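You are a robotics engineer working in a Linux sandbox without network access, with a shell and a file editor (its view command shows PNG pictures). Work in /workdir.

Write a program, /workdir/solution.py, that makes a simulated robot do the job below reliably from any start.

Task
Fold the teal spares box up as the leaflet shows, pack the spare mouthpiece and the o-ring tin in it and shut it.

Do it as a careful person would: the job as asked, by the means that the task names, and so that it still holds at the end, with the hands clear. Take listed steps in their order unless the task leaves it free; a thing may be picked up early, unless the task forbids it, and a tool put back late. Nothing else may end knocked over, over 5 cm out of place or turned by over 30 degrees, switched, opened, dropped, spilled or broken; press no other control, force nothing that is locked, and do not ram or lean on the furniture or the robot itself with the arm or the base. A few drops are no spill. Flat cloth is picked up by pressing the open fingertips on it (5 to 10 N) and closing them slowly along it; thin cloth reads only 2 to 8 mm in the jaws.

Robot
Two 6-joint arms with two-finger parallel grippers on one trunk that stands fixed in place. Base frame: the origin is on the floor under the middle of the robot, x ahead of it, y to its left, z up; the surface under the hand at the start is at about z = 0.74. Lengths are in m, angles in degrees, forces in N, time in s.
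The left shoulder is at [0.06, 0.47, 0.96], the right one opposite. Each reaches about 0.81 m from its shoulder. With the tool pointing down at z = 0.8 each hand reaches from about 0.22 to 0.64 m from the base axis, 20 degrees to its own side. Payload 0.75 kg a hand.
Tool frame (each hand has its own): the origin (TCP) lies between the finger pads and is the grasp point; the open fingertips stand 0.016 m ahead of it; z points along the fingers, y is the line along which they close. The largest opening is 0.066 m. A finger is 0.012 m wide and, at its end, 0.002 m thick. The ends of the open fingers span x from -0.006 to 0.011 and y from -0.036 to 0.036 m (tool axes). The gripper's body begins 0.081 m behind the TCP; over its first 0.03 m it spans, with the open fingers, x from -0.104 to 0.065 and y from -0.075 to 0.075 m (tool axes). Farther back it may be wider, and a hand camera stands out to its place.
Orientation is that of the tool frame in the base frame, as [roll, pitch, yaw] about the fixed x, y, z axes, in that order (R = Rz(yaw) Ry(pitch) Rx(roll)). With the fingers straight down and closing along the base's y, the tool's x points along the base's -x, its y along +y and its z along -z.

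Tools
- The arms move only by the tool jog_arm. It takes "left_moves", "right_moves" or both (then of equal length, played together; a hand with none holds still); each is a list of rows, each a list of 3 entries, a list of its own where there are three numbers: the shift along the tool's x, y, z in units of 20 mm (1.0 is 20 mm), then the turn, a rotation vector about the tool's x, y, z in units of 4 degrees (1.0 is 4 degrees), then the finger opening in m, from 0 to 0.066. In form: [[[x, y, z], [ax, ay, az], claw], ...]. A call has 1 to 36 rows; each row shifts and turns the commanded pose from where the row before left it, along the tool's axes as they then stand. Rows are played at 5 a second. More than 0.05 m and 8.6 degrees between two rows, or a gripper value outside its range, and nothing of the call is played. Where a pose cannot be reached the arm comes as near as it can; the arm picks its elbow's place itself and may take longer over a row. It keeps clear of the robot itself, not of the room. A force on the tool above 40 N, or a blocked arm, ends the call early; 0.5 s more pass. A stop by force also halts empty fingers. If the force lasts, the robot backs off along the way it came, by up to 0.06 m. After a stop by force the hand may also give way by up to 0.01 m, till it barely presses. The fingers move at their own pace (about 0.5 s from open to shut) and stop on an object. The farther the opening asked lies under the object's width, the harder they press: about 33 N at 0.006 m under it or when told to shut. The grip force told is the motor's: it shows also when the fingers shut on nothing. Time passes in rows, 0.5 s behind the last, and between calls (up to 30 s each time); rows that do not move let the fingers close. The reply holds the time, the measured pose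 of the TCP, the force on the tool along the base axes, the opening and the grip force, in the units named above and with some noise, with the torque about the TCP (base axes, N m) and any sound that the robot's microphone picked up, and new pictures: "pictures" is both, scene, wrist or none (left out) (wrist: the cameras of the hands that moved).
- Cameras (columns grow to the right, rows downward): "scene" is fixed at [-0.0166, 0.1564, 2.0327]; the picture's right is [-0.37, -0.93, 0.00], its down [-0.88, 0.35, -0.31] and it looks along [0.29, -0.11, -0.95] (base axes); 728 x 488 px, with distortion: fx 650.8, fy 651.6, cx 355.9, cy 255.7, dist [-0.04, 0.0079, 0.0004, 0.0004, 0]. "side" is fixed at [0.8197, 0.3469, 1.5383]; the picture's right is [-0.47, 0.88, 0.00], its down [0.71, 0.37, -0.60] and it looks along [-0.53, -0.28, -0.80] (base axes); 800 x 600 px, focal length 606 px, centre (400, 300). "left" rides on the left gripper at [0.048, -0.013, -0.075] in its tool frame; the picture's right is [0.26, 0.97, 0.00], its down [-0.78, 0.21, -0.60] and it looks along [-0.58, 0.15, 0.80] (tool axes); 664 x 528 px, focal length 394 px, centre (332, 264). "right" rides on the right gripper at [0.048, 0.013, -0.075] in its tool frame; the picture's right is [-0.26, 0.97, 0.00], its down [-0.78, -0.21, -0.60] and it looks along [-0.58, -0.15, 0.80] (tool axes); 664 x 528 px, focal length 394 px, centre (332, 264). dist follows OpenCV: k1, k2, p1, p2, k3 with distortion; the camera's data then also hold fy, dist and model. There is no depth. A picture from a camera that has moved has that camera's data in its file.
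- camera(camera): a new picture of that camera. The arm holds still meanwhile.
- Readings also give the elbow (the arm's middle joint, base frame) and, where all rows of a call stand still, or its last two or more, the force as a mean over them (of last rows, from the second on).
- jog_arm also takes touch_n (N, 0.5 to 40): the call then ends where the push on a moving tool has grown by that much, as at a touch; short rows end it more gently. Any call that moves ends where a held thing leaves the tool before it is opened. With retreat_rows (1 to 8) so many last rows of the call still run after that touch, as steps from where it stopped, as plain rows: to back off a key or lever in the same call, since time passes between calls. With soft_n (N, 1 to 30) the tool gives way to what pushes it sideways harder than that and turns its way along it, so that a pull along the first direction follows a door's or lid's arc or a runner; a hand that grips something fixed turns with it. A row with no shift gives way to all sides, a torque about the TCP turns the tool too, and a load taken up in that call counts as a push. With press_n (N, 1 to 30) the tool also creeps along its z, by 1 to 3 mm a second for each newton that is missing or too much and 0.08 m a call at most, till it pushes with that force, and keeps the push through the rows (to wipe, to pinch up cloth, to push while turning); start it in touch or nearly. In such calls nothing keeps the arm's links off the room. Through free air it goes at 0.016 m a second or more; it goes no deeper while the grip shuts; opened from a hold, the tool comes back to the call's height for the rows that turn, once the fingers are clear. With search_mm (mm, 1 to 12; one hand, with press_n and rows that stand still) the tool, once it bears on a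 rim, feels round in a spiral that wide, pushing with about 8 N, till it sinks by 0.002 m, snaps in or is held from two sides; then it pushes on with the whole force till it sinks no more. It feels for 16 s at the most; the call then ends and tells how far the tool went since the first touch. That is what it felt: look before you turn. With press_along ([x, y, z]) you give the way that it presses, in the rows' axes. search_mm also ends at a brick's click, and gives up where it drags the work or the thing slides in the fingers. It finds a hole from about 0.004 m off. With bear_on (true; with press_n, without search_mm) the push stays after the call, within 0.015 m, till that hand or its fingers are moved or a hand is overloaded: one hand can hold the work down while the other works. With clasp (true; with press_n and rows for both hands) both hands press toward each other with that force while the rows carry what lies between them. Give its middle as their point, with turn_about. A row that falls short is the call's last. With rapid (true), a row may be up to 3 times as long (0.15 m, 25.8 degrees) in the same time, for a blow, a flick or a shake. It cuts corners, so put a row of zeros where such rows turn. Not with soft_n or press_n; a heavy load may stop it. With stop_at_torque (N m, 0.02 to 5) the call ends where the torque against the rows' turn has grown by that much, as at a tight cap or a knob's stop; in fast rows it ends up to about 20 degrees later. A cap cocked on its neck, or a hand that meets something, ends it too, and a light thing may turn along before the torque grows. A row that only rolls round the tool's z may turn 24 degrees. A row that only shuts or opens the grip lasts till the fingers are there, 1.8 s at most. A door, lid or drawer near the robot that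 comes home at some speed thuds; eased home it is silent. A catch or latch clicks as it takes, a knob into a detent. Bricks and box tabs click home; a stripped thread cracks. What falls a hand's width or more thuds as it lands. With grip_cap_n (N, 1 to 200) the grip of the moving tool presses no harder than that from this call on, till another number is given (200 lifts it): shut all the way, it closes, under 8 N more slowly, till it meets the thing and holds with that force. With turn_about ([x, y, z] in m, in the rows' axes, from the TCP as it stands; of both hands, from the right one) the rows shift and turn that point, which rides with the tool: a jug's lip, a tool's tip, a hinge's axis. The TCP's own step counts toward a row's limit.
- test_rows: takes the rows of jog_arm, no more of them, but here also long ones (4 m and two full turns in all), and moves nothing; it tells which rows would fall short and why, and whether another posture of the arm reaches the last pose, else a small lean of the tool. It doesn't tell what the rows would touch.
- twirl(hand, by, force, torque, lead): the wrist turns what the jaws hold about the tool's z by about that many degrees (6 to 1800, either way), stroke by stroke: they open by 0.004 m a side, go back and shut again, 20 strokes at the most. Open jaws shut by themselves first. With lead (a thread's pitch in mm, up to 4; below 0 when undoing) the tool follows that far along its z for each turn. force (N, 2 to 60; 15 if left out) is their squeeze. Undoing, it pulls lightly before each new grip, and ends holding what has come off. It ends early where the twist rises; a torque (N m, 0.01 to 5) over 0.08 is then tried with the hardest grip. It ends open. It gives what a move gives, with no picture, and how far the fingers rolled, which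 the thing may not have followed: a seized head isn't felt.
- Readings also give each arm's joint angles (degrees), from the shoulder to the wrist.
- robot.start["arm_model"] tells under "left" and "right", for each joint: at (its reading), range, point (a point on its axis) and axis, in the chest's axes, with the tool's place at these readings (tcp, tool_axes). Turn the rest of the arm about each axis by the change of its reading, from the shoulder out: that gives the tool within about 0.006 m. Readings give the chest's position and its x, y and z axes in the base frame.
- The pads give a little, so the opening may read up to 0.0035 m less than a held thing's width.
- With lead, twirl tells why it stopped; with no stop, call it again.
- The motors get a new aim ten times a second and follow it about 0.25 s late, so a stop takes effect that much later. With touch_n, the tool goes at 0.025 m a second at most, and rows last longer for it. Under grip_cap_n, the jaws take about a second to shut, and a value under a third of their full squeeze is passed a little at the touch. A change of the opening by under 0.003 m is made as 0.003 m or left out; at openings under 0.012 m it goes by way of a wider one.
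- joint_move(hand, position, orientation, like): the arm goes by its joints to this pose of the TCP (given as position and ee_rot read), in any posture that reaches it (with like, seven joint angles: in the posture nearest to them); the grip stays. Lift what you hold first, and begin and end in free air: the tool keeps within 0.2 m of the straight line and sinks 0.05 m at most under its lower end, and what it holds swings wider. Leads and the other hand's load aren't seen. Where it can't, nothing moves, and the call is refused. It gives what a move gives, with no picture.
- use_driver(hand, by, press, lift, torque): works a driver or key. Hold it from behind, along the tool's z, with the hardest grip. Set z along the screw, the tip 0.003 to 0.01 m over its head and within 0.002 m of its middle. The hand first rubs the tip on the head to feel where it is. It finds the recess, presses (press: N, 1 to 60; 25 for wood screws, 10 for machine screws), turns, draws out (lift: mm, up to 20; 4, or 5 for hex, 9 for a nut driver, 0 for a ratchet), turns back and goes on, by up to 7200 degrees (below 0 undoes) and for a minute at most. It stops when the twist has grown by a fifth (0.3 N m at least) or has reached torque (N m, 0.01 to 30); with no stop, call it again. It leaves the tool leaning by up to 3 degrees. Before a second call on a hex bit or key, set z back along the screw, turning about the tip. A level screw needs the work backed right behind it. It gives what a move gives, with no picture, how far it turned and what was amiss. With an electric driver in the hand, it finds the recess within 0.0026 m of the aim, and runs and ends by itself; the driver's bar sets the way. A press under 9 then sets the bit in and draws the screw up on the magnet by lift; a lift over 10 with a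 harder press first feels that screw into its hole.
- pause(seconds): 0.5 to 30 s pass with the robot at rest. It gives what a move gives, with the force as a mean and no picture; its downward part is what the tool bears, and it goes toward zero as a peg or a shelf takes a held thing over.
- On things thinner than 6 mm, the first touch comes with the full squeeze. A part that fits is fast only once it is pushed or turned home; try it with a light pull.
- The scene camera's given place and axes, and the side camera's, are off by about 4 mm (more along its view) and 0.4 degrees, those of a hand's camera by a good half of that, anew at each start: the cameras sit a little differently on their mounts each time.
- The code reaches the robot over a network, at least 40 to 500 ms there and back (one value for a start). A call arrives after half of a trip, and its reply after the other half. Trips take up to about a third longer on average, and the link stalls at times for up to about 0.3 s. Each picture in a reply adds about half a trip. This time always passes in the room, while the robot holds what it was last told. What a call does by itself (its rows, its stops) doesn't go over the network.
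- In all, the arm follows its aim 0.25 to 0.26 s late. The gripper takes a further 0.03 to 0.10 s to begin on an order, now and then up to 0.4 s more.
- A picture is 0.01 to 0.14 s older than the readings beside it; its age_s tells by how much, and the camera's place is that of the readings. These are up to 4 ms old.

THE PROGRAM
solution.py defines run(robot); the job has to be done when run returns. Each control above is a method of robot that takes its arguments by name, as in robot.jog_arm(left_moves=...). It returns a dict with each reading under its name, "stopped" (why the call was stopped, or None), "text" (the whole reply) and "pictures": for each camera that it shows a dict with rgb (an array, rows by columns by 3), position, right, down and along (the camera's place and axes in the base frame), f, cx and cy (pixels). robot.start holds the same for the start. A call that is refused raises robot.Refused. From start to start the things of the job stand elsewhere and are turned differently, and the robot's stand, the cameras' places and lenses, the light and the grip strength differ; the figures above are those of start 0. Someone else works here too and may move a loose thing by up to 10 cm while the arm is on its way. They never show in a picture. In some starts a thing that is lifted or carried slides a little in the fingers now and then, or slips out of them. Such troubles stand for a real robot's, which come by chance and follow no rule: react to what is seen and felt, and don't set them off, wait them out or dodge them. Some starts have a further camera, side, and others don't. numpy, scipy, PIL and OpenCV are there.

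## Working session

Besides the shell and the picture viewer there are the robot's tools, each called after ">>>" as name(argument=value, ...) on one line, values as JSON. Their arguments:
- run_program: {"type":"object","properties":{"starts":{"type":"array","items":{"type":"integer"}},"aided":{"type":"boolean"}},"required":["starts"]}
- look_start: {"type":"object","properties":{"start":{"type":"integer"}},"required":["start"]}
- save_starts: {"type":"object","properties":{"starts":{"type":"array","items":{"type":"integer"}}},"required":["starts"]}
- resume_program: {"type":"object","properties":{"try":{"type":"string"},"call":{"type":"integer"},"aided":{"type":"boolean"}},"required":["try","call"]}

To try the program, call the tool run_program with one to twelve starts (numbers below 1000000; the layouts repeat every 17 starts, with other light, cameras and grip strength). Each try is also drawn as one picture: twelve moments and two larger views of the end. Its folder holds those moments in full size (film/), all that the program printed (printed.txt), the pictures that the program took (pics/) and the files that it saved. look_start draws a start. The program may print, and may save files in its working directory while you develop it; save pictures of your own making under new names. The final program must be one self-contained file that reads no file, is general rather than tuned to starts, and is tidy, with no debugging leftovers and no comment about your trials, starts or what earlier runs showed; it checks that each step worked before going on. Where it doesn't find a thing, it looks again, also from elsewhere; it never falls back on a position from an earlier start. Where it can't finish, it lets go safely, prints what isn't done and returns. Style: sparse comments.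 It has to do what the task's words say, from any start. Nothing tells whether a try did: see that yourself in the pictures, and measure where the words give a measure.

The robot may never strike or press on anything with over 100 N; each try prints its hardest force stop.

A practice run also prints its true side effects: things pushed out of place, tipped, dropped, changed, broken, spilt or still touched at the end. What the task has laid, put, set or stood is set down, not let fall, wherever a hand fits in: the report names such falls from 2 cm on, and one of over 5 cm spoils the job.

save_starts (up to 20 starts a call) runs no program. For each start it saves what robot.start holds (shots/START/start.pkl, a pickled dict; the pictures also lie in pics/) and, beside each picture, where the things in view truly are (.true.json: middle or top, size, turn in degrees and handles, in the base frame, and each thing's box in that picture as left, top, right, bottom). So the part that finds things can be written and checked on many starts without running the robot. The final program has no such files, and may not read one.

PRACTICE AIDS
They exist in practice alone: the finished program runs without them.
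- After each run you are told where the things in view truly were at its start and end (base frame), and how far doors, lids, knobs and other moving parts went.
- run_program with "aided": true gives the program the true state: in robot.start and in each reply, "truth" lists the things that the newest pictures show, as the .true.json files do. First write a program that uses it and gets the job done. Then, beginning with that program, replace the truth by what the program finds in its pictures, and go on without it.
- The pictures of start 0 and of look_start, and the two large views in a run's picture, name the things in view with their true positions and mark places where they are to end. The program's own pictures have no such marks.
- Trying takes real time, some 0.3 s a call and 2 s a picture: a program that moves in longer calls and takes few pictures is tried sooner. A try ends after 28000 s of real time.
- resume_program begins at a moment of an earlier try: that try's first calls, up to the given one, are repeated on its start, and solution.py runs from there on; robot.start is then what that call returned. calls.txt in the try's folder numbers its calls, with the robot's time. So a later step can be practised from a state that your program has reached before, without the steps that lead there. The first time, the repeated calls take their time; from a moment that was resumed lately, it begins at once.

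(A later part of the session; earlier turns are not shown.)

```bash
cd /workdir; cat src/a_arm.py src/b_box.py
```

```text
import re
from collections import namedtuple

import cv2
import numpy as np
from scipy.ndimage import map_coordinates
from scipy.optimize import least_squares
from scipy.spatial.transform import Rotation

# Lengths are in mm and angles in degrees; metres appear only at the robot's interface.
HANDS = ('left', 'right')
TABLE = 740.0
OPEN = 66.0
Pose = namedtuple('Pose', 'p R gap push', defaults=[np.zeros(3)])


class Failed(Exception):
    pass


def unit(v):
    v = np.asarray(v, float)
    return v / np.linalg.norm(v)


def turn(axis, angle):
    return Rotation.from_rotvec(unit(axis) * angle, degrees=True).as_matrix()


def cos(a):
    return np.cos(np.radians(a))


def sin(a):
    return np.sin(np.radians(a))


X, Y, Z = np.eye(3)


def aim(heading, dip, roll=0.0):
    """Fingers pointing along a heading and dipping; at roll 0 the camera is underneath."""
    return turn(Z, heading) @ turn(Y, dip + 90) @ turn(Z, roll)


def tip(point, R, gap=0.0, finger=0, across=3.5, push=(0, 0, 0)):
    """The pose that puts a fingertip (-1, +1 along tool y; 0: their middle) at a point."""
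    return Pose(np.asarray(point, float) - R @ [across, finger * gap / 2, 16.0], R, gap,
                np.asarray(push, float))


# ---------------------------------------------------------------- arms

UPPER, FORE, HAND, CRANK = 305.9, 300.0, 199.7, 11.3
STIFFNESS = np.array([60.0, 175.0, 150.0, 45.0, 100.0, 30.0])


class Arm:
    """Kinematics of one arm, with the errors of its readings and its joint friction."""

    def __init__(self, name):
        self.name = name
        self.side = 1 if name == 'left' else -1
        self.shoulder = np.array([60.0, 470.0 * self.side, 960.0])
        self.error = np.zeros(12)
        self.sag = np.array([0.0, 1.05, 0.5, 0.0, 0.0, 0.0])
        self.friction = np.array([0.25, 0.68, 0.42, 0.15, 0.12, 0.35])
        self.slack, self.bent = np.zeros(6), np.zeros(6)
        self.command = self.goal = self.joints = self.read = None

    def inverse(self, p, R):
        w = p - HAND * R[:, 2] - self.shoulder
        d = np.linalg.norm(w)
        if d > UPPER + FORE - 2:
            raise Failed('the %s hand cannot reach' % self.name)
        heading, rise = np.degrees([np.arctan2(w[1], w[0]), np.arcsin(w[2] / d)])
        a = np.degrees(np.arccos((UPPER ** 2 + d * d - FORE ** 2) / (2 * UPPER * d)))
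        b = np.degrees(np.arccos((FORE ** 2 + d * d - UPPER ** 2) / (2 * FORE * d)))
        M = aim(heading, b - rise).T @ R
        wrist = np.degrees([np.arctan2(M[1, 2], M[0, 2]), np.arccos(np.clip(M[2, 2], -1, 1)),
                            np.arctan2(M[2, 1], -M[2, 0])])
        return np.r_[-self.side * heading, 90 - rise - a - CRANK, a + b + CRANK, wrist]

    def forward(self, q):
        heading = -self.side * q[0]
        upper, fore = aim(heading, q[1] + CRANK - 90), aim(heading, q[1] + q[2] - 90)
        R = fore @ Rotation.from_euler('ZYZ', q[3:], degrees=True).as_matrix()
        return self.shoulder + UPPER * upper[:, 2] + FORE * fore[:, 2] + HAND * R[:, 2], R

    def true_pose(self, q, error=None):
        e = self.error if error is None else error
        p, R = self.forward(q + e[:6])
        return p + R @ e[6:9] + e[9:], R

    def joints_for(self, pose):
        e = self.error
        return self.inverse(pose.p - pose.R @ e[6:9] - e[9:], pose.R) - e[:6]

    def take(self, reply):
        p = 1000 * np.array(reply[self.name + '_position'])
        R = Rotation.from_euler('xyz', reply[self.name + '_ee_rot'], degrees=True).as_matrix()
        self.read = Pose(p, R, 1000 * reply[self.name + '_opening'])
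        self.force = np.array(reply[self.name + '_wrist_force'])

    def here(self):
        return Pose(*self.true_pose(self.inverse(*self.read[:2])), self.read.gap)

    def restart(self):
        """After a stop the arm is told to stay where it is."""
        self.joints = self.inverse(*self.read[:2])
        self.command = self.forward(self.joints - self.sag * self.levers(self.joints))
        self.goal = self.here()._replace(gap=(self.goal or self.read).gap)
        self.slack[:], self.bent = 0, np.zeros(6)

    def levers(self, q):
        elbow, fore = UPPER * sin(q[1] + CRANK), FORE * cos(q[1] + q[2] - 90)
        hand = HAND * self.forward(q)[1][:, 2] @ aim(-self.side * q[0], 0)[:, 2]
        return np.array([1, (elbow + fore + 0.15 * hand) / 450, (fore + 0.4 * hand) / 280, 1, 1, 1])

    def bend(self, q, push):
        """How far the soft joints' aims must lie ahead for the fingertips to push with that force."""
        if not push.any():
            return np.zeros(6)
        ends = [p + 16 * R[:, 2] for p, R in map(self.forward, np.vstack([q, q + 0.01 * np.eye(6)]))]
        return np.degrees((np.array(ends[1:]) - ends[0]) / np.radians(0.01) / 1000 @ push / STIFFNESS)

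    def learn(self):
        """Adapts sag and friction to where a free move came to rest."""
        miss = np.clip(self.inverse(*self.read[:2]) - self.joints, -0.5, 0.5)
        self.sag += 0.2 * miss
        self.friction = np.clip(self.friction - 0.15 * miss * self.slack, 0, 1.2)

    def row(self, pose):
        """The jog row to a true pose; each joint's aim leads by its friction."""
        q = self.joints_for(pose)
        bend = self.bend(q, pose.push)
        self.slack = np.clip(self.slack + (q + bend - self.joints - self.bent) / 0.1, -1, 1)
        lead = self.slack * self.friction - self.sag * self.levers(q)
        p0, R0 = self.command
        p, R = self.command = self.forward(q + bend + lead)
        self.joints, self.bent, self.goal = q, bend, pose
        spin = Rotation.from_matrix(R0.T @ R).as_rotvec(degrees=True)
        return [(R0.T @ (p - p0) / 20).tolist(), (spin / 4).tolist(), float(np.clip(pose.gap, 0, OPEN)) / 1000]


def between(a, b, t):
    spin = Rotation.from_matrix(a.R.T @ b.R).as_rotvec()
    return Pose(a.p + t * (b.p - a.p), a.R @ Rotation.from_rotvec(t * spin).as_matrix(),
                a.gap + t * (b.gap - a.gap), a.push + t * (b.push - a.push))


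class Motion:
    def __init__(self, robot):
        self.robot = robot
        self.arms = {h: Arm(h) for h in HANDS}
        self.take(robot.start)
        for arm in self.arms.values():
            arm.restart()

    def take(self, reply):
        self.reply = reply
        for arm in self.arms.values():
            arm.take(reply)

    def play(self, paths):
        """Plays the poses row by row. A call that ends because the jaws lost something is taken up again."""
        while any(paths.values()):
            rows = {h + '_moves': [self.arms[h].row(p) for p in path[:36]] for h, path in paths.items()}
            self.take(self.robot.jog_arm(**rows))
            stop = self.reply['stopped'] or ('out of reach' if 'out of reach' in self.reply['text'] else None)
            if not stop:
                paths = {h: path[36:] for h, path in paths.items()}
                continue
            count = max(map(len, paths.values()))
            paths = {h: paths.get(h, [arm.goal] * count) for h, arm in self.arms.items()}
            for arm in self.arms.values():
                arm.restart()
            if 'left the tool' not in stop:
                raise Failed(stop)
            row = min(int(re.search(r'row (\d+)', stop).group(1)), count) - 1
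            paths = {h: [between(self.arms[h].goal, path[row], t) for t in (0.3, 0.7)] + path[row:]
                     for h, path in paths.items()}

    def grip(self, hand, gap, force=200):
        """Moves the fingers alone; they press no harder than the force from now on."""
        arm = self.arms[hand]
        arm.goal = arm.goal._replace(gap=gap)
        self.take(self.robot.jog_arm(**{hand + '_moves': [[[0, 0, 0], [0, 0, 0], gap / 1000]] * 3}, grip_cap_n=force))
        return arm.read.gap

    def move(self, step=25.0, rows=1, **ways):
        """Straight lines through the given true poses, both hands in time with each other."""
        ways = {h: [w] if isinstance(w, Pose) else w for h, w in ways.items()}
        paths = {h: [] for h in ways}
        last = {h: self.arms[h].goal for h in ways}
        for k in range(max(map(len, ways.values()))):
            target = {h: way[min(k, len(way) - 1)] for h, way in ways.items()}
            n = rows
            for h, b in target.items():
                angle = np.degrees(Rotation.from_matrix(last[h].R.T @ b.R).magnitude())
                n = max(n, int(np.ceil(max(np.linalg.norm(b.p - last[h].p) / step, angle / 6,
                                               np.linalg.norm(b.push - last[h].push) / 5) - 1e-6)))
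            for h, b in target.items():
                paths[h] += [between(last[h], b, (i + 1) / n) for i in range(n)]
            last = target
        return self.play(paths)

    def swing(self, **targets):
        """Through free air, by the joints."""
        ends = {h: (self.arms[h].joints, self.arms[h].joints_for(t)) for h, t in targets.items()}
        n = 1 + int(max(np.max(abs(b - a) / [4, 4, 4, 8, 6, 8]) for a, b in ends.values()))
        ways = {h: [Pose(*self.arms[h].true_pose(a + (b - a) * t), targets[h].gap)
                    for t in np.r_[1:n, n - 0.4, n - 0.1, n] / n] for h, (a, b) in ends.items()}
        self.move(step=36, **ways)
        for h in targets:
            self.arms[h].learn()

    def place(self, hand, pose):
        """An absolute move, after which the commanded pose is known again."""
        arm = self.arms[hand]
        q = arm.joints_for(pose)
        p, R = arm.forward(q)
        self.take(self.robot.joint_move(hand=hand, position=(p / 1000).tolist(),
                                        orientation=Rotation.from_matrix(R).as_euler('xyz', degrees=True).tolist()))
        arm.command, arm.joints, arm.goal = (p, R), q, pose._replace(gap=arm.goal.gap)
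        arm.slack[:] = 0


# ---------------------------------------------------------------- the box
# Box frame: u across the box, v toward the lid, w up from the table. Names end in the sign of u.

CARD = 1.6
Panel = namedtuple('Panel', 'parent pivot axis outline')


def make_panels():
    def strip(near, v0, far, v1):
        return [(-near, v0), (near, v0), (far, v1), (-far, v1)]

    flat = {'base': (None, (0, 0), X, strip(81, -59.6, 81, 59.6)),
            'front': ('base', (0, -59.6), -X, strip(79.4, -59.6, 79.4, -113.7)),
            'top': ('front', (0, -113.7), -X, strip(78.6, -113.7, 78.6, -118.3)),
            'inner': ('top', (0, -118.3), -X, strip(78.6, -118.3, 75.7, -171.5)),
            'back': ('base', (0, 59.6), X, strip(79.4, 59.6, 79.4, 113.7)),
            'lid': ('back', (0, 113.7), X, strip(77.5, 113.7, 77.5, 225.5)),
            'flap': ('lid', (0, 225.5), X, strip(73, 225.5, 61.4, 271.7))}
    outlines = {'side': [(81, -58), (135, -58), (135, 58), (81, 58)],
                'front ear': [(82.5, -57.2), (133.5, -57.2), (133.5, -97.5), (123.5, -117.8), (82.5, -117.8)],
                'back ear': [(82.5, 57.2), (133.5, 57.2), (133.5, 95.4), (123.5, 115.4), (82.5, 115.4)],
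                'wing': [(77.5, 118), (87.9, 120.2), (100.4, 130), (112.9, 147.3), (124.3, 169.4),
                         (124.3, 202), (77.5, 220.7)]}
    for s in (1, -1):
        hinges = {'side': ('base', (81 * s, 0), -s * Y), 'front ear': (named('side', s), (0, -57.2), -X),
                  'back ear': (named('side', s), (0, 57.2), X), 'wing': ('lid', (77.5 * s, 0), -s * Y)}
        for part, hinge in hinges.items():
            flat[named(part, s)] = hinge + ([(s * u, v) for u, v in outlines[part]],)
    panels = {}
    for name, (parent, pivot, axis, outline) in flat.items():
        outline = np.array(outline, float)
        if cv2.contourArea(outline.astype(np.float32), oriented=True) < 0:
            outline = outline[::-1]
        panels[name] = Panel(parent, np.r_[pivot, 0.0], axis, np.c_[outline, np.zeros(len(outline))])
    return panels


def named(part, s):
    return part + ('+' if s > 0 else '-')


def spin(vector):
    return cv2.Rodrigues(np.radians(np.asarray(vector, float)))[0]


PANELS = make_panels()
HINGES = list(PANELS)[1:]
SHAPE = 3 + len(HINGES)


def placements(shape):
    """Each panel's rotation and shift, from the box's x, y, yaw and hinge angles."""
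    placed = {'base': (spin(Z * shape[2]), np.array([shape[0], shape[1], TABLE + CARD / 2]))}
    for name, angle in zip(HINGES, shape[3:]):
        panel = PANELS[name]
        R, t = placed[panel.parent]
        fold = spin(panel.axis * angle)
        placed[name] = R @ fold, t + R @ (panel.pivot - fold @ panel.pivot)
    return np.array([R for R, _ in placed.values()]), np.array([t for _, t in placed.values()])


def first_hit(placed, origin, rays):
    """How far along each ray the box is met; inf where it is missed."""
    depth = np.full((len(PANELS), len(rays)), np.inf)
    for i, (panel, R, t) in enumerate(zip(PANELS.values(), *placed)):
        o, d = (origin - t) @ R, rays @ R
        s = -o[2] / np.where(abs(d[:, 2]) < 1e-9, 1e-9, d[:, 2])
        at = o + s[:, None] * d
        inward = np.cross(Z, np.roll(panel.outline, -1, 0) - panel.outline)
        inside = (at @ inward.T >= (inward * panel.outline).sum(1)).all(1) & (s > 0)
        depth[i, inside] = s[inside]
    return depth.min(0)


def rim_points(spacing=4.0):
    """Points along all outlines: their panel, place, direction and whether the card is cut there."""
    owner, points, ways = [], [], []
    for i, panel in enumerate(PANELS.values()):
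        for a, b in zip(panel.outline, np.roll(panel.outline, -1, 0)):
            n = int(np.linalg.norm(b - a) / spacing)
            for t in (np.arange(n) + 0.5) / max(n, 1):
                owner.append(i), points.append(a + t * (b - a)), ways.append(unit(b - a))
    beyond = np.array(points) + 2 * np.cross(ways, Z) - Z
    cut = np.isinf(first_hit(placements(np.zeros(SHAPE)), Z * (TABLE + CARD / 2 + 1), beyond))
    return np.array(owner), np.array(points), np.array(ways), cut


RIM_OWNER, RIM, RIM_WAY, RIM_CUT = rim_points()


def on(panel, pose, **angles):
    """A pose given on the flat blank, carried along with its panel."""
    R, t = (m[list(PANELS).index(panel)] for m in placements([0, 0, 0] + [angles.get(h, 0) for h in HINGES]))
    return Pose(R @ pose.p + t - TABLE * Z, R @ pose.R, pose.gap, R @ pose.push)
```

```bash
cd /workdir; cat src/c_see.py
```

```text
# ---------------------------------------------------------------- seeing

FINGER = np.array([[-14.0, 36.1, -20], [-1.7, 33, 16], [8.7, 33, 16], [15.8, 49, -20]])


def table_grid(low, high, step, height=0.0):
    xs, ys = (np.arange(a, b, step) for a, b in zip(low, high))
    return np.stack(np.broadcast_arrays(xs[:, None], ys, TABLE + height), -1)


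def nudged(camera, change):
    return camera[0] + camera[1] @ change[:3], camera[1] @ spin(change[3:])


class Picture:
    def __init__(self, name, data):
        self.name = name
        self.position = 1000 * np.array(data['position'])
        self.axes = Rotation.from_matrix(np.c_[data['right'], data['down'], data['along']]).as_matrix()
        self.K = np.array([[data['f'], 0, data['cx']], [0, data.get('fy', data['f']), data['cy']], [0, 0, 1.0]])
        self.dist = np.array(data.get('dist', np.zeros(5)), float)
        colour = np.array(data['rgb'], np.float32)
        self.red, green, blue = np.moveaxis(colour, 2, 0)
        self.teal = (green + blue - 2 * self.red) / (green + blue + 40)
        self.orange = np.minimum(self.red - green, self.red - blue - 20) / (self.red + 20)
        self.light = colour.max(2)
        self.dark = 0.2 * np.percentile(self.light, 85) + 10

    def project(self, camera, points):
        q = (points - camera[0]) @ camera[1]
        x, y = (q[..., i] / np.maximum(q[..., 2], 1.0) for i in (0, 1))
        k1, k2, p1, p2, k3 = self.dist
        r2 = np.minimum(x * x + y * y, 2.0)
        k = 1 + r2 * (k1 + r2 * (k2 + r2 * k3))
        x, y = x * k + 2 * p1 * x * y + p2 * (r2 + 2 * x * x), y * k + p1 * (r2 + 2 * y * y) + 2 * p2 * x * y
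        return np.stack([x, y], -1) * np.diag(self.K)[:2] + self.K[:2, 2]

    def across(self, camera, points, ways):
        """The points' pixels and the normals of the lines through them."""
        pixels = self.project(camera, points)
        way = self.project(camera, points + 0.1 * ways) - pixels
        return pixels, np.c_[way[:, 1], -way[:, 0]] / (np.linalg.norm(way, axis=1)[:, None] + 1e-9)

    def rays(self, camera, pixels):
        flat = cv2.undistortPoints(np.asarray(pixels, float).reshape(-1, 1, 2), self.K, self.dist)[:, 0]
        return np.c_[flat, np.ones(len(flat))] @ camera[1].T

    @staticmethod
    def sample(plane, pixels):
        return map_coordinates(plane, [pixels[..., 1] - 0.5, pixels[..., 0] - 0.5], order=1, cval=np.nan)

    def scan(self, pixels, normals, reach, *planes):
        steps = np.arange(-np.ceil(reach) - 4, np.ceil(reach) + 4.1, 0.5)
        line = pixels[:, None] + steps[None, :, None] * normals[:, None]
        return steps, *(self.sample(plane, line) for plane in planes)

    @staticmethod
    def centre(steps, weight, best):
        """The weighted middle of the 6 px around each line's best step."""
        window = best[:, None] + np.arange(2, 14)
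        weight = np.clip(np.nan_to_num(np.take_along_axis(weight, window, 1)), 0, None) ** 2
        return (weight * steps[window]).sum(1) / (weight.sum(1) + 1e-9)

    def box_edges(self, pixels, normals, inner, reach):
        """How far along each normal the teal ends or, inside the box's outline, a brown cut edge lies."""
        steps, teal, light, red = self.scan(pixels, normals, reach.max(), self.teal, self.light, self.red)
        before, at, after = teal[:, 2:-14], teal[:, 8:-8], teal[:, 14:-2]
        rim = (before - after) * (light[:, 14:-2] > 1.8 * self.dark) * (after < 0.15)
        cut = 1.5 * (np.minimum(teal[:, :-16], teal[:, 16:]) - at) * (red[:, 8:-8] > red[:, :-16] + red[:, 16:] / 4)
        strength = np.nan_to_num(np.where(inner[:, None], cut, rim)) * (light[:, 2:-14] > self.dark)
        far = abs(steps[8:-8]) / reach[:, None]
        strength[far > 1] = 0
        best = (strength * (1 - 0.3 * far)).argmax(1)
        floor = np.take_along_axis(red, best[:, None] + [0, 16], 1).max(1)[:, None]
        offset = np.where(inner, self.centre(steps, red - floor, best), self.centre(steps + 0.25, np.diff(red), best))
        middle = len(steps) // 2
        visible = ((teal > 0.2) | (light > 1.8 * self.dark))[:, [middle - 8, middle + 8]].all(1)
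        return offset, strength.max(1) > 0.2, visible

    def mount_error(self, mount):
        """How a hand's camera sits off its mount, from the outlines of the open fingers; None if they don't show."""
        points, ways = np.array([(a + t * (b - a), s * unit(b - a)) for s in (1, -1)
                                 for a, b in zip(FINGER[:-1] * [1, s, 1], FINGER[1:] * [1, s, 1])
                                 for t in np.linspace(0.2, 0.85, 8)]).transpose(1, 0, 2)
        change = np.zeros(6)
        for reach in (28, 12, 5, 3):
            pixels, normals = self.across(nudged(mount, change), points, ways)
            steps, light = self.scan(pixels, normals, reach, self.light)
            rise = np.nan_to_num((light[:, 12:-4] - light[:, 4:-12]) / (light[:, 4:-12] + 30))
            found = rise.max(1) > 0.5
            edges = pixels + self.centre(steps + 0.25, np.diff(light), rise.argmax(1))[:, None] * normals

            def misses(change):
                miss = ((self.project(nudged(mount, change), points) - edges) * normals).sum(1)
                return np.r_[miss * found, change / [4, 4, 4, 0.4, 0.4, 0.4]]

            change = least_squares(misses, change, loss='soft_l1').x
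        return change if (abs(misses(change)[:-6][found]) < 1).sum() > 0.75 * len(points) else None

    def find_mouthpiece(self, camera, low, high):
        """The orange lump's middle and the heading of its line of symmetry."""
        grid = table_grid(low, high, 1.0, 10.0)
        mask = np.nan_to_num(self.sample(self.orange, self.project(camera, grid))) > 0.25
        count, labels, stats, middles = cv2.connectedComponentsWithStats(mask.astype(np.uint8))
        lumps = [i for i in range(1, count) if 600 < stats[i, 4] < 2400 and max(stats[i, 2:4]) < 70]
        if not lumps:
            return None
        lump = max(lumps, key=lambda i: stats[i, 4])
        middle, cells = middles[lump][::-1], np.argwhere(labels == lump)

        def symmetry(heading):
            normal = np.array([-sin(heading), cos(heading)])
            mirrored = cells - 2 * np.outer((cells - middle) @ normal, normal)
            return map_coordinates((labels == lump) * 1.0, mirrored.T, order=1).sum()

        return np.r_[grid[0, 0, :2] + middle, max(range(-90, 90, 4), key=symmetry)]

    def find_tin(self, camera, low, high):
        """The middle of a light disc of the tin's size."""
        grid = table_grid(low, high, 1.0, 17.0)
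        view = self.sample(self.red, self.project(camera, grid))
        slope = np.nan_to_num(np.gradient(cv2.GaussianBlur(np.log(view + 20), (0, 0), 1.0)))
        slope /= np.hypot(*slope) + 0.012
        score = 0
        for angle in range(0, 360, 10):
            outward = np.array([cos(angle), sin(angle)])
            fit = abs(np.tensordot(outward, slope, 1)) - abs(np.tensordot(outward[::-1] * [-1, 1], slope, 1))
            score = score + np.roll(fit, -np.round(22.3 * outward).astype(int), (0, 1)) / 36
        score *= cv2.blur((view > 2.2 * self.dark).astype(np.float32), (31, 31)) > 0.75
        best = np.unravel_index(score.argmax(), score.shape)
        return np.r_[grid[best][:2], 0] if score[best] > 0.27 else None


class Tracker:
    """One Gaussian estimate of the box's place and hinges and of the errors of the arms and cameras."""

    def __init__(self, motion):
        self.arms = motion.arms
        spread = [5.0, 5.0, 2.0] + [0.3] * len(HINGES)
        self.errors, self.mounts, self.carried = {}, {}, {}
        for hand, arm in self.arms.items():
            self.errors[hand] = slice(len(spread), len(spread) + 12)
            spread += [1.0, 0.7, 0.7, 3.0, 3.0, 3.0] + [2.5] * 3 + [4.0] * 3
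            start = Picture(hand, motion.robot.start['pictures'][hand])
            self.carried[hand] = (start.position - arm.read.p) @ arm.read.R, arm.read.R.T @ start.axes
        for name in HANDS + ('scene',):
            self.mounts[name] = slice(len(spread), len(spread) + 6)
            spread += [0.3, 0.3, 0.3, 0.1, 0.1, 0.1] if name in HANDS else [3.0, 3.0, 5.0, 0.4, 0.4, 0.4]
        self.x, self.cov = np.zeros(len(spread)), np.diag(np.square(spread))
        for hand, arm in self.arms.items():
            arm.error = self.x[self.errors[hand]]

    def __getitem__(self, hinge):
        return self.x[3 + HINGES.index(hinge)]

    @property
    def place(self):
        return self.x[:3].copy()

    def set(self, index, value, spread):
        self.x[index] = value
        self.cov[index, :] = self.cov[:, index] = 0
        self.cov[index, index] = spread ** 2

    def expect(self, angles, spread=8.0):
        for hinge, angle in angles.items():
            self.set(3 + HINGES.index(hinge), angle, spread)

    def moved_to(self, place, spread=5.0):
        for index, value in enumerate(place):
            self.set(index, value, spread * (1, 1, 0.4)[index])

    def age(self, shift):
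        drift = np.zeros(len(self.x))
        drift[:SHAPE] = shift * np.array([1, 1, 0.5] + [0.25] * len(HINGES))
        for errors in self.errors.values():
            drift[errors] = [0.02] * 3 + [0.1] * 3 + [0.05] * 3 + [0.2] * 3
        self.cov += np.diag(drift ** 2)

    def camera(self, picture, x=None):
        x = self.x if x is None else x
        p, R = picture.position, picture.axes
        if picture.name in HANDS:
            arm, (offset, axes) = self.arms[picture.name], self.carried[picture.name]
            p, R = arm.true_pose(arm.inverse(p - R @ axes.T @ offset, R @ axes.T), x[self.errors[picture.name]])
            p, R = p + R @ offset, R @ axes
        return nudged((p, R), x[self.mounts[picture.name]])

    def search(self, pictures):
        """Puts the box where its shape covers most teal and least else."""
        step, half = 4.0, 76
        grid = table_grid((100, -600), (750, 600), step)
        views = []
        for picture in pictures:
            camera = self.camera(picture)
            teal, light = (picture.sample(plane, picture.project(camera, grid))
                           for plane in (picture.teal, picture.light))
            views.append((camera[0], np.where(teal > 0.2, 1, -1 * (light > 2.2 * picture.dark)).astype(np.float32)))
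        best, middle = (-np.inf, None), np.r_[self.x[:2], TABLE]
        for yaw in range(-180, 180, 3):
            placed, score = placements(np.r_[middle[:2], yaw, self.x[3:SHAPE]]), 0
            for eye, evidence in views:
                mask = np.zeros((2 * half + 1,) * 2, np.float32)
                for panel, R, t in zip(PANELS.values(), *placed):
                    rays = panel.outline @ R.T + t - eye
                    shadow = eye + rays * (TABLE - eye[2]) / np.minimum(rays[:, 2:], -20) - middle
                    cv2.fillConvexPoly(mask, np.round(shadow[:, 1::-1] / step + half).astype(np.int32), 1)
                kernel = 2 * mask - cv2.dilate(mask, np.ones((9, 9)))
                score = score + cv2.filter2D(evidence, -1, kernel, borderType=cv2.BORDER_CONSTANT)
            cell = np.unravel_index(score.argmax(), score.shape)
            best = max(best, (score[cell], (*grid[cell][:2], yaw)))
        self.moved_to(best[1])

    def edges(self, picture, camera, shape):
        """The rim points that should show: against the background or, as cut edges, against the box itself."""
        placed = placements(shape)
        R, t = (m[RIM_OWNER] for m in placed)
        points, ways = np.einsum('nij,nj->ni', R, RIM) + t, np.einsum('nij,nj->ni', R, RIM_WAY)
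        pixels, normals = picture.across(camera, points, ways)
        depth = np.maximum((points - camera[0]) @ camera[1][:, 2], 1)
        scale = np.maximum(3.0 * picture.K[0, 0] / depth, 3.0)[:, None]
        hits = np.array([first_hit(placed, camera[0], picture.rays(camera, pixels + k * scale * normals))
                         for k in (-1, -0.3, 0.3, 1)])
        covered = np.isfinite(hits)
        normals[covered[3]] *= -1
        rim = (covered[0] == covered[1]) & (covered[2] == covered[3]) & (covered[0] != covered[3])
        sight = (camera[0] - points) / np.linalg.norm(camera[0] - points, axis=1)[:, None]
        facing = (np.cross(ways, R[:, :, 2]) * sight).sum(1)
        inner = RIM_CUT & covered.all(0) & (hits[1:3].min(0) > depth - 3) & (hits[1:3].max(0) > depth + 8)
        inner &= facing * CARD * picture.K[0, 0] / depth > 1.2
        out = ((picture.project(camera, points + R[:, :, 2] * CARD / 2) - pixels) * normals).sum(1) * rim
        keep = (rim | inner) & (depth > 25) & (abs(pixels / picture.red.shape[::-1] - 0.5) < 0.49).all(1)
        local = RIM + np.outer(np.sign(out), Z) * CARD / 2
        return [a[keep] for a in (RIM_OWNER, local, pixels + abs(out)[:, None] * normals, normals, inner)]

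    def linearise(self, picture, z):
        """The edges, and how they move with the estimate and with this picture's own wobble (the last six of z)."""
        def view(z):
            return nudged(self.camera(picture, z), z[-6:])

        def points(z):
            R, t = placements(z[:SHAPE])
            return np.einsum('nij,nj->ni', R[owner], local) + t[owner]

        camera, index, eps = view(z), np.arange(len(z)), 0.01
        owner, local, pixels, normals, inner = self.edges(picture, camera, z[:SHAPE])
        J, world = np.zeros((len(owner), len(z))), points(z)
        here = picture.project(camera, world)
        for i in np.r_[:SHAPE, index[self.errors.get(picture.name, slice(0))], index[self.mounts[picture.name]],
                       index[-6:]]:
            other = z + eps * (index == i)
            there = picture.project(camera, points(other)) if i < SHAPE else picture.project(view(other), world)
            J[:, i] = ((there - here) * normals).sum(1) / eps
        return pixels, normals, inner, J

    def fit(self, pictures):
        """The estimate fitted to the pictures, after the counts of edge points that agree and that don't."""
        n = len(self.x)
        wobbles = np.concatenate([[0.5] * 3 + [0.15] * 3 if p.name in HANDS else [0.2] * 3 + [0.02] * 3
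                                  for p in pictures])
        prior = np.diag(np.r_[np.zeros(n), wobbles ** 2])
        prior[:n, :n] = self.cov
        stiffness, mean = np.linalg.inv(prior), np.r_[self.x, np.zeros(len(wobbles))]
        z = mean.copy()
        for limit in (60, 40, 25, 15, 10, 6, 4, 3):
            parts = [(np.zeros((0, len(z))), [], [], np.zeros(0, bool), np.zeros(0, bool))]
            for k, picture in enumerate(pictures):
                own = np.r_[:n, n + 6 * k:n + 6 * k + 6]
                pixels, normals, inner, J = self.linearise(picture, z[own])
                if len(J):
                    reach = np.clip(3 * np.sqrt(((J @ prior[np.ix_(own, own)]) * J).sum(1)) + 2, 3, limit)
                    miss, found, visible = picture.box_edges(pixels, normals, inner, reach)
                    parts.append((J @ np.eye(len(z))[own], miss, reach, found, visible & ~inner))
            J, miss, reach, found, visible = map(np.concatenate, zip(*parts))
            step, noise = np.zeros(len(z)), np.maximum(reach / 4, 0.8)
            for _ in range(4):
                weight = found / (noise ** 2 + (miss - J @ step) ** 2) * noise / (noise + abs(miss - J @ step) / 2)
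                total = stiffness + (J.T * weight) @ J
                step = np.linalg.solve(total, J.T @ (weight * miss) + stiffness @ (mean - z))
            z += step
        agree = found & (abs(miss - J @ step) < 1.5)
        return agree.sum(), (visible & ~agree).sum(), z[:n], np.linalg.inv(total)[:n, :n]

    def update(self, pictures, outcomes=()):
        """Tries each outcome (hinge angles) and keeps the best fit; False if even that one is poor."""
        x, cov, fits = self.x.copy(), self.cov.copy(), []
        for angles in outcomes or [{}]:
            self.expect(angles)
            fits.append((*self.fit(pictures), self.x.copy(), self.cov))
            self.x[:], self.cov = x, cov.copy()
        agree, disagree, *estimates = max(fits, key=lambda fit: fit[0] - fit[1])
        good = agree > max(25, 1.5 * disagree)
        self.x[:], self.cov = estimates[:2] if good else estimates[2:]
        for arm in self.arms.values():
            arm.goal = Pose(*arm.true_pose(arm.joints), *arm.goal[2:])
        return good
```

```bash
cd /workdir; cat dev/g0.py dev/g1.py dev/g2.py
```

```text
SIDE={'left':1,'right':-1}
CORNER=9.3
def survey(b):
    for h,s in SIDE.items(): b.place(h,b.W(tip([0,s*200,200],aim(-90*s,55),OPEN)))
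    b.see('scene',None,True)
    for h,s in SIDE.items():
        for p,R in [([0,s*80,150],aim(-90*s,55)),([70,s*40,70],aim(-90*s,50,-10*s)),([-60,s*40,70],aim(-90*s,50,10*s)),([0,s*60,90],aim(-90*s,40,-90*s)),([0,s*60,90],aim(-90*s,85,-90*s))]:
            b.fly(**{h:tip(p,R,OPEN)}); b.see(h,None,True)
        b.fly(**{h:tip([0,s*150,120],aim(-90*s,55),OPEN)})
def drag(b,target,mu=0.4,N=6):
    P=lambda h,w,f=(0,0,0):tip([0,SIDE[h]*100,CARD+w],aim(-90*SIDE[h],55),0,0,CORNER,f)
    b.fly(**{h:P(h,30) for h in HANDS}); b.go(**{h:[P(h,4),P(h,-1),P(h,-1,(0,0,-N))] for h in HANDS},step=8)
    a=b.true[:3].copy(); n=int(max(np.linalg.norm(target[:2]-a[:2])/6,abs(target[2]-a[2])/2))+1; way={h:[] for h in HANDS}
    for t in np.arange(1,n+1)/n:
        b.true[:3]=a+t*(target-a)
        for h in HANDS:
            p=b.W(P(h,-1,(0,0,-N))); d=p.p-(way[h][-1].p if way[h] else b.arms[h].goal.p); way[h].append(p._replace(push=p.push+mu*N*unit(d)))
    b.move(**way); b.see('side','dragged '+b.at('left',0,CORNER)+b.at('right',0,CORNER))
    b.go(**{h:[P(h,-1),P(h,30)] for h in HANDS}); b.see('side','dragged')
def park(b):
    b.fly(**{h:tip([0,s*110,130],aim(-90*s,55),OPEN) for h,s in SIDE.items()})
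def side(b,s,F=5,top=138,dwell=0,up=32):
    R=turn(Y,10*s)@aim(90,50); n=named('side',s)
    H=lambda w,f=(0,0,0):tip([-35*s,0,CARD+w],aim(-90,50),0,0,CORNER,f)
    P=lambda u,w,f=(0,0,0),gap=OPEN:tip([s*u,0,w],R,gap,-s,CORNER,f)
    def arc(a,r,pre=0,lift=0,gap=OPEN): return P(81+r*cos(a),r*sin(a)-1,(-s*(pre*cos(a)+lift*sin(a)),0,lift*cos(a)-pre*sin(a)),gap)
    b.fly(right=tip([s*145,-60,100],R,OPEN,-s)); b.go(right=P(145,40),left=H(30))
    for k in range(3):
        b.go(right=[P(143,15),P(140,3)],left=H(3)); b.go(right=[P(139,-1.5),P(135,-1.5),P(135,-1.5,(-s*F,0,0))],left=[H(-1),H(-1,(0,0,-12)),H(-1,(s*F*.7,0,-12))],step=3)
        b.go(right=[arc(a,54,F,1+a/20) for a in np.linspace(0,up,5)[1:]]); b.see('side','   lift '+b.at('right',-s,CORNER))
        b.go(right=[P(135,32),P(145,25)],left=H(-1,(0,0,-12))); b.see('side',None)
        if b.eye[n]>2.5: break
    b.go(right=[P(143,10),P(141,2)])
    b.go(right=[P(139,-.5)]+[P(79+54*cos(a),54*sin(a)-np.interp(a,[10,60],[10,12]),(-s*2,0,1.5*(a>10))) for a in range(10,71,12)]+[arc(a,42,0,2,np.interp(a,[80,110],[66,35])) for a in np.linspace(84,top,6)]); b.see('side','   top '+b.at('right',-s,CORNER))
    if dwell: b.robot.pause(seconds=dwell)
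    b.go(right=[arc(115,42,gap=45),arc(90,42,gap=66),P(100,42),P(100,90)]); b.go(left=[H(-1),H(70)]); park(b); b.see('side','rest')

def ear(b,s,e,top=150,dwell=0,w=18,r=42):
    # e=-1 front, +1 back
    h,o=('right','left') if e<0 else ('left','right'); n=named('front ear' if e<0 else 'back ear',s)
    H=lambda w,f=(0,0,0):tip([0,-e*90,CARD+w],aim(e*90,55),0,0,CORNER,f)
    def P(a,r=r,w=w,f=0):
        R=aim(-e*(90+s*np.interp(a,[0,150],[30,-40])),52)
        return tip([s*(83-r*sin(a)),e*(57.2+r*cos(a)),w],R,0,0,4.2,(-s*f*cos(a),-e*f*sin(a),0))
    b.fly(**{h:P(-25,w=85),o:H(30)}); b.go(**{h:P(-25),o:[H(3)]}); b.go(**{o:[H(-1),H(-1,(0,0,-14))]},step=4)
    b.go(**{h:[P(a,f=np.interp(a,[0,150],[.3,1.3])) for a in np.linspace(-15,top-7,15)]}); b.see('side',None)
    if dwell: b.robot.pause(seconds=dwell)
    b.go(**{h:[P(a) for a in np.linspace(top-20,55,7)]+[P(55,w=85)]}); b.go(**{o:[H(-1),H(40)]}); b.see('side',n)
def e2(a): return np.array([0,-cos(a),sin(a)])
def front(b,F=4):
    H=lambda w,f=(0,0,0):tip([0,40,CARD+w],aim(-90,48),0,0,CORNER,f)
    R=aim(90,78,90)
    P=lambda v,w,f=(0,0,0):tip([0,v,w],R,OPEN,-1,4.2,f)
    b.fly(right=P(-182,50),left=H(80))
    for k in range(3):
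        b.go(right=[P(-180,15),P(-177,3)],left=H(3)); b.go(right=[P(-176,-1.5),P(-171.5,-1.5),P(-171.5,-1.5,(0,F,0))],left=[H(-1),H(-1,(0,0,-12)),H(-1,(0,-F*.7,-12))],step=3); print(b.at('right',-1))
        b.go(right=[P(-116-55.5*cos(a),55.5*sin(a)-1,-F*e2(a)+(0.5+a/60)*e2(a+90)) for a in np.linspace(0,55,7)[1:]]); b.see('side','   lift '+b.at('right',-1))
        b.go(right=[P(-165,52),P(-182,45)],left=H(-1,(0,0,-12))); b.see('side',None)
        if b.eye['top']+b.eye['inner']>8: break
def roll(b):
    H=lambda w,f=(0,0,0):tip([0,40,CARD+w],aim(-90,48),0,0,CORNER,f)
    def U(f,be,r): return np.array([0,-59.6,.8])+54.1*e2(f)+4.6*e2(f+be/2)+r*e2(f+be)-1.2*e2(f+be+90)
    def one(f,be,r,dip,gap,F=0): return tip(U(f,be,r),aim(90,dip,90),gap,1,4.2,F*e2(f+be+90))
    def two(f,be,r,rl,F=0):
        u=U(f,be,r); l=np.array([0,-59.6,.8])+rl*e2(f)-1.2*e2(f+90); d=u-l
        return tip(u,aim(90,np.degrees(np.arctan2(d[1],d[2])),90),np.linalg.norm(d),1,4.2,(0,F,-F))
    T=lambda v,w,dip,gap=0,f=(0,0,0):tip([0,v,w],aim(90,dip,90),gap,-1,4.2,f)
    b.go(right=[T(-190,40,45),T(-180,4,45)])
    b.go(right=[T(-165,3,45),T(-158,26,42),T(-146,48,40),T(-128,70,38),T(-100,85,38),T(-75,90,38)],step=10); b.see('side','   high '+b.at('right',1))
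    b.go(right=[T(-120,75,38),T(-150,40,38)]); b.see('side','   rest')
    L=lambda f,r:(np.array([0,-59.6,.8])+r*e2(f)-1.5*e2(f+90))[1:]
    b.go(right=[T(-125,28,33),T(-100,30,30),T(*L(60,42),25,0,(0,1,.5)),T(*L(72,42),18,0,(0,2,.5)),T(*L(83,42),14,0,(0,2.5,0))],step=10); b.see('side','   up '+b.at('right',-1))
    b.go(right=T(*L(83,42),14,60,(0,2.5,0)),rows=4); b.see('side','   open '+b.at('right',-1)); b.mark('open')
    for f,be,r,rl in((83,50,43,42),(84,70,40,42),(85,90,37,41),(87,110,35,38),(89,130,34,35),(90,150,33,30),(91,168,33,24)):
        b.go(right=two(f,be,r,rl,1),step=6,rows=3); b.see('side','   %d '%be+b.at('right',1))
    g=tip([0,-57.3,22],aim(90,88,90),0,0,4.2,(0,0,-1)); b.go(right=g,rows=3); b.see('side','   shut '+b.at('right',1))
    b.go(right=g._replace(gap=30),rows=2); b.see('side','   open '+b.at('right',1))
def ear(b,s,e,top=150,dwell=0,w=37,r=31,back=85):
    h,o=('right','left') if e<0 else ('left','right'); n=named('front ear' if e<0 else 'back ear',s)
    H=lambda w,f=(0,0,0):tip([0,-e*140,CARD+w],aim(e*90,50),0,0,CORNER,f)
    def P(a,gap=0,w=w): return tip([s*(81-r*sin(a)),e*(57.2+r*cos(a)),w],aim(s*e*(a-90),90),gap)
    a0=b.eye[n]
    b.fly(**{h:P(a0,36,85),o:H(30)}); b.go(**{h:P(a0,36),o:[H(3)]}); b.go(**{h:P(a0,0),o:[H(-1),H(-1,(0,0,-12))]},step=4)
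    b.go(**{h:[P(a) for a in np.linspace(a0,top,15)]}); b.see('side',None)
    b.wait(dwell)
    b.go(**{h:[P(a) for a in np.linspace(top,back,7)]+[P(back,26),P(back,26),P(back,26,85)]}); b.go(**{o:[H(-1),H(40)]}); b.see('side',n)
def roll(b):
    def U(f,be,r): return np.array([0,-59.6,.8])+54.1*e2(f)+4.6*e2(f+be/2)+r*e2(f+be)-1.2*e2(f+be+90)
    def two(f,be,r,rl,F=0):
        u=U(f,be,r); l=np.array([0,-59.6,.8])+rl*e2(f)-1.2*e2(f+90); d=u-l
        return tip(u,aim(90,np.degrees(np.arctan2(d[1],d[2])),90),np.linalg.norm(d),1,4.2,(0,F,-F))
    T=lambda v,w,dip,gap=0,f=(0,0,0):tip([0,v,w],aim(90,dip,90),gap,-1,4.2,f)
    b.go(right=[T(-190,40,48),T(-180,4,48)])
    b.go(right=[T(-165,3,48),T(-158,26,44),T(-146,48,40),T(-128,70,38),T(-100,85,38),T(-75,90,38)],step=10); b.see('side','   high '+b.at('right',1))
    b.go(right=[T(-120,75,38),T(-150,40,38)]); b.see('side','   rest')
    L=lambda f,r:(np.array([0,-59.6,.8])+r*e2(f)-1.5*e2(f+90))[1:]
    b.go(right=[T(-125,28,35),T(-100,30,33),T(*L(60,42),31,0,(0,1,.5)),T(*L(72,42),30,0,(0,2,.5)),T(*L(83,42),30,0,(0,2.5,0))],step=10); b.see('side','   up '+b.at('right',-1))
    b.go(right=T(*L(83,42),30,58,(0,2.5,0)),rows=4); b.see('side','   open '+b.at('right',-1)); b.mark('open')
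def roll2(b):
    def U(f,be,r): return np.array([0,-59.6,.8])+54.1*e2(f)+4.6*e2(f+be/2)+r*e2(f+be)-1.2*e2(f+be+90)
    def two(f,be,r,rl,F=0):
        u=U(f,be,r); l=np.array([0,-59.6,.8])+rl*e2(f)-1.2*e2(f+90); d=u-l
        return tip(u,aim(90,np.degrees(np.arctan2(d[1],d[2])),90),np.linalg.norm(d),1,4.2,(0,F,-F))
    I=lambda v,w,dip,gap,f=(0,0,0):tip([0,v,w],aim(90,dip,90),gap,1,4.2,f)
    b.go(right=[two(*a,1) for a in((87,70,40,42),(88,90,37,41),(89,110,35,38))]+[I(-27,35,92,36,(0,0,-2))],step=6,rows=3); b.see('side','   130 '+b.at('right',1))
    b.go(right=[I(-34,24,95,32,(0,-1,-3)),I(-39,13,97,28,(0,-2,-3))],step=6,rows=3); b.see('side','   160 '+b.at('right',1))
    b.mark('low')
def latch(b):
    g=tip([0,-59,14],aim(90,97,90),0,0,4.2,(0,0,-1)); b.go(right=g,rows=8); b.grip('right',0); n=0
    for f in(12,17,21,25,29):
        b.go(right=g._replace(push=np.array([0,0,-f])),rows=3); n+=b.reply['text'].count('click')
        if n>=2: break
    b.go(right=g._replace(push=np.array([0,0,-5]))); b.grip('right',26); b.see('side','latched %d N'%f)
    b.go(right=tip([0,-57,80],aim(90,90,90),26),left=[tip([0,42,1],aim(-90,41),0,0,CORNER),tip([0,85,60],aim(-90,48),0,0,CORNER)]); park(b)
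def on(panel,pose,**angles):
    sh=np.zeros(SHAPE)
    for k,a in angles.items(): sh[3+HINGES.index(k)]=a
    R,t=[m[list(PANELS).index(panel)] for m in placements(sh)]
    return Pose(R@pose.p+t-TABLE*Z,R@pose.R,pose.gap,R@pose.push)
def hold_front(b,to=None):
    G=lambda w,gap,f=0:tip([0,-57.3,w],aim(90,88,90),gap,0,4.2,(0,0,-f))
    b.fly(right=G(85,30)); b.go(right=G(30,30)); b.grip('right',0)
    if to is not None:
        a=b.true[:3].copy(); way=[]
        for t in np.linspace(0,1,10): b.true[:3]=a+t*(to-a); way.append(b.W(G(30,0)))
        b.move(right=way); b.see('side','slid')
    b.go(right=G(30,0,6))
def lift_flap(b,F=4,N=2.5,up=36):
    R=aim(-90,78,-90); e=lambda a:np.array([0,cos(a),sin(a)])
    P=lambda v,w,f=(0,0,0):tip([0,v,w],R,OPEN,1,4.2,f)
    b.fly(left=P(282,50))
    for k in range(3):
        b.go(left=[P(280,15),P(277,3)]); b.go(left=[P(276,0),P(276,-.5,(0,0,-N))],step=2,rows=2)
        b.go(left=[P(271.7,-.5,(0,-N,-N)),P(271.7,-.5,(0,-F-N/2,-N))],step=2,rows=2); print(b.at('left',1))
        b.go(left=[P(225.5+46.2*cos(a),46.2*sin(a)-.5,-F*e(a)+(0.6+a/40)*e(a+90)) for a in np.linspace(0,up,6)]); b.see('side','   lift '+b.at('left',1))
        b.go(left=[P(272,34),P(284,28)]); b.see('side','   set')
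        if b.eye['flap']>4: break
    else: raise Failed('no lift')
def FL(bk,l,f,gap=0,depth=18,n=0,tilt=0): return on('flap',tip([0,271.7-depth,n],aim(-90+tilt,0,-90),gap),back=bk,lid=l,flap=f)
def slide(b,to,n=10,**P):
    a=b.true[:3].copy(); way={h:[] for h in P}
    for t in np.linspace(0,1,n):
        b.true[:3]=a+t*(to-a)
        for h in P: way[h].append(b.W(P[h]))
    b.move(**way)
HF=lambda w=30,gap=0,f=6:tip([0,-57.3,w],aim(90,88,90),gap,0,4.2,(0,0,-f))
def back_up(b,to,l=.28,top=84):
    P=lambda v,w,dip,gap,t=0:tip([0,v,w],turn(X,dip)@aim(-90+t,0,-90),gap,1,4.2)
    b.go(left=[P(284,20,54,40),P(278,1.5,54,40)]); b.go(left=[P(264,1.5,54,40),P(257,12,47,40),P(252,30,36,30),FL(14,5,14,20,n=8)],step=6); b.see('side','   scoop')
    b.go(left=FL(14,5,14,0),rows=4); b.see('side','   pinch '+b.at('left'))
    C=lambda a:FL(a,l*a+1,np.interp(a,[14,40,60,top],[14,0,0,-10]))
    b.go(left=[C(a) for a in np.linspace(14,50,7)]); slide(b,to,left=C(50),right=HF(f=1)); b.go(right=HF()); b.see('side','   slid')
    b.go(left=[C(a) for a in np.linspace(50,top,8)]); b.see('side','   up '+b.at('left')); b.wait(6)
    b.go(left=[C(a) for a in np.linspace(top,52,6)]); b.grip('left',40); b.go(left=FL(52,15,0,40,-25)); b.see('side','back')
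def wing(b,s,top=153,dwell=7,tilt=15,r=38,d=78):
    n=named('wing',s); bk,l=b.eye['back'],b.eye['lid']
    def P(a,gap=0,out=0): 
        p=tip([s*(77.5+r),113.7+d,0],aim(-90-s*tilt,0,-90*s),gap)
        return on(n,p._replace(p=p.p-out*p.R[:,2]),back=bk,lid=l,**{n:a})
    a0=b.eye[n]; b.fly(left=P(a0,44,95)); b.go(left=P(a0,44)); b.grip('left',0); b.see('side','   pinch '+b.at('left'))
    b.go(left=[P(a) for a in np.linspace(a0,top,16)]); b.see('side','   top '+b.at('left')); b.wait(dwell)
    b.go(left=[P(a) for a in np.linspace(top,95,7)]); b.grip('left',24); b.go(left=P(95,24,95)); b.see('side',n)
def flap(b,top=108,dwell=7):
    bk,l,f=b.eye['back'],b.eye['lid'],b.eye['flap']
    b.fly(left=FL(bk,l,f,44,-35)); b.go(left=FL(bk,l,f,44)); b.grip('left',0)
    mix=lambda a,c,n:[FL(*(np.array(a)+t*(np.array(c)-a))) for t in np.linspace(0,1,n)]
    b.go(left=mix((bk,l,f),(3,22,top),14)); b.see('side','   top '+b.at('left')); b.wait(dwell)
    b.go(left=mix((3,22,top),(30,15,68),8)); b.grip('left',30); b.go(left=FL(30,15,68,30,-25)); b.see('side','flap')
```

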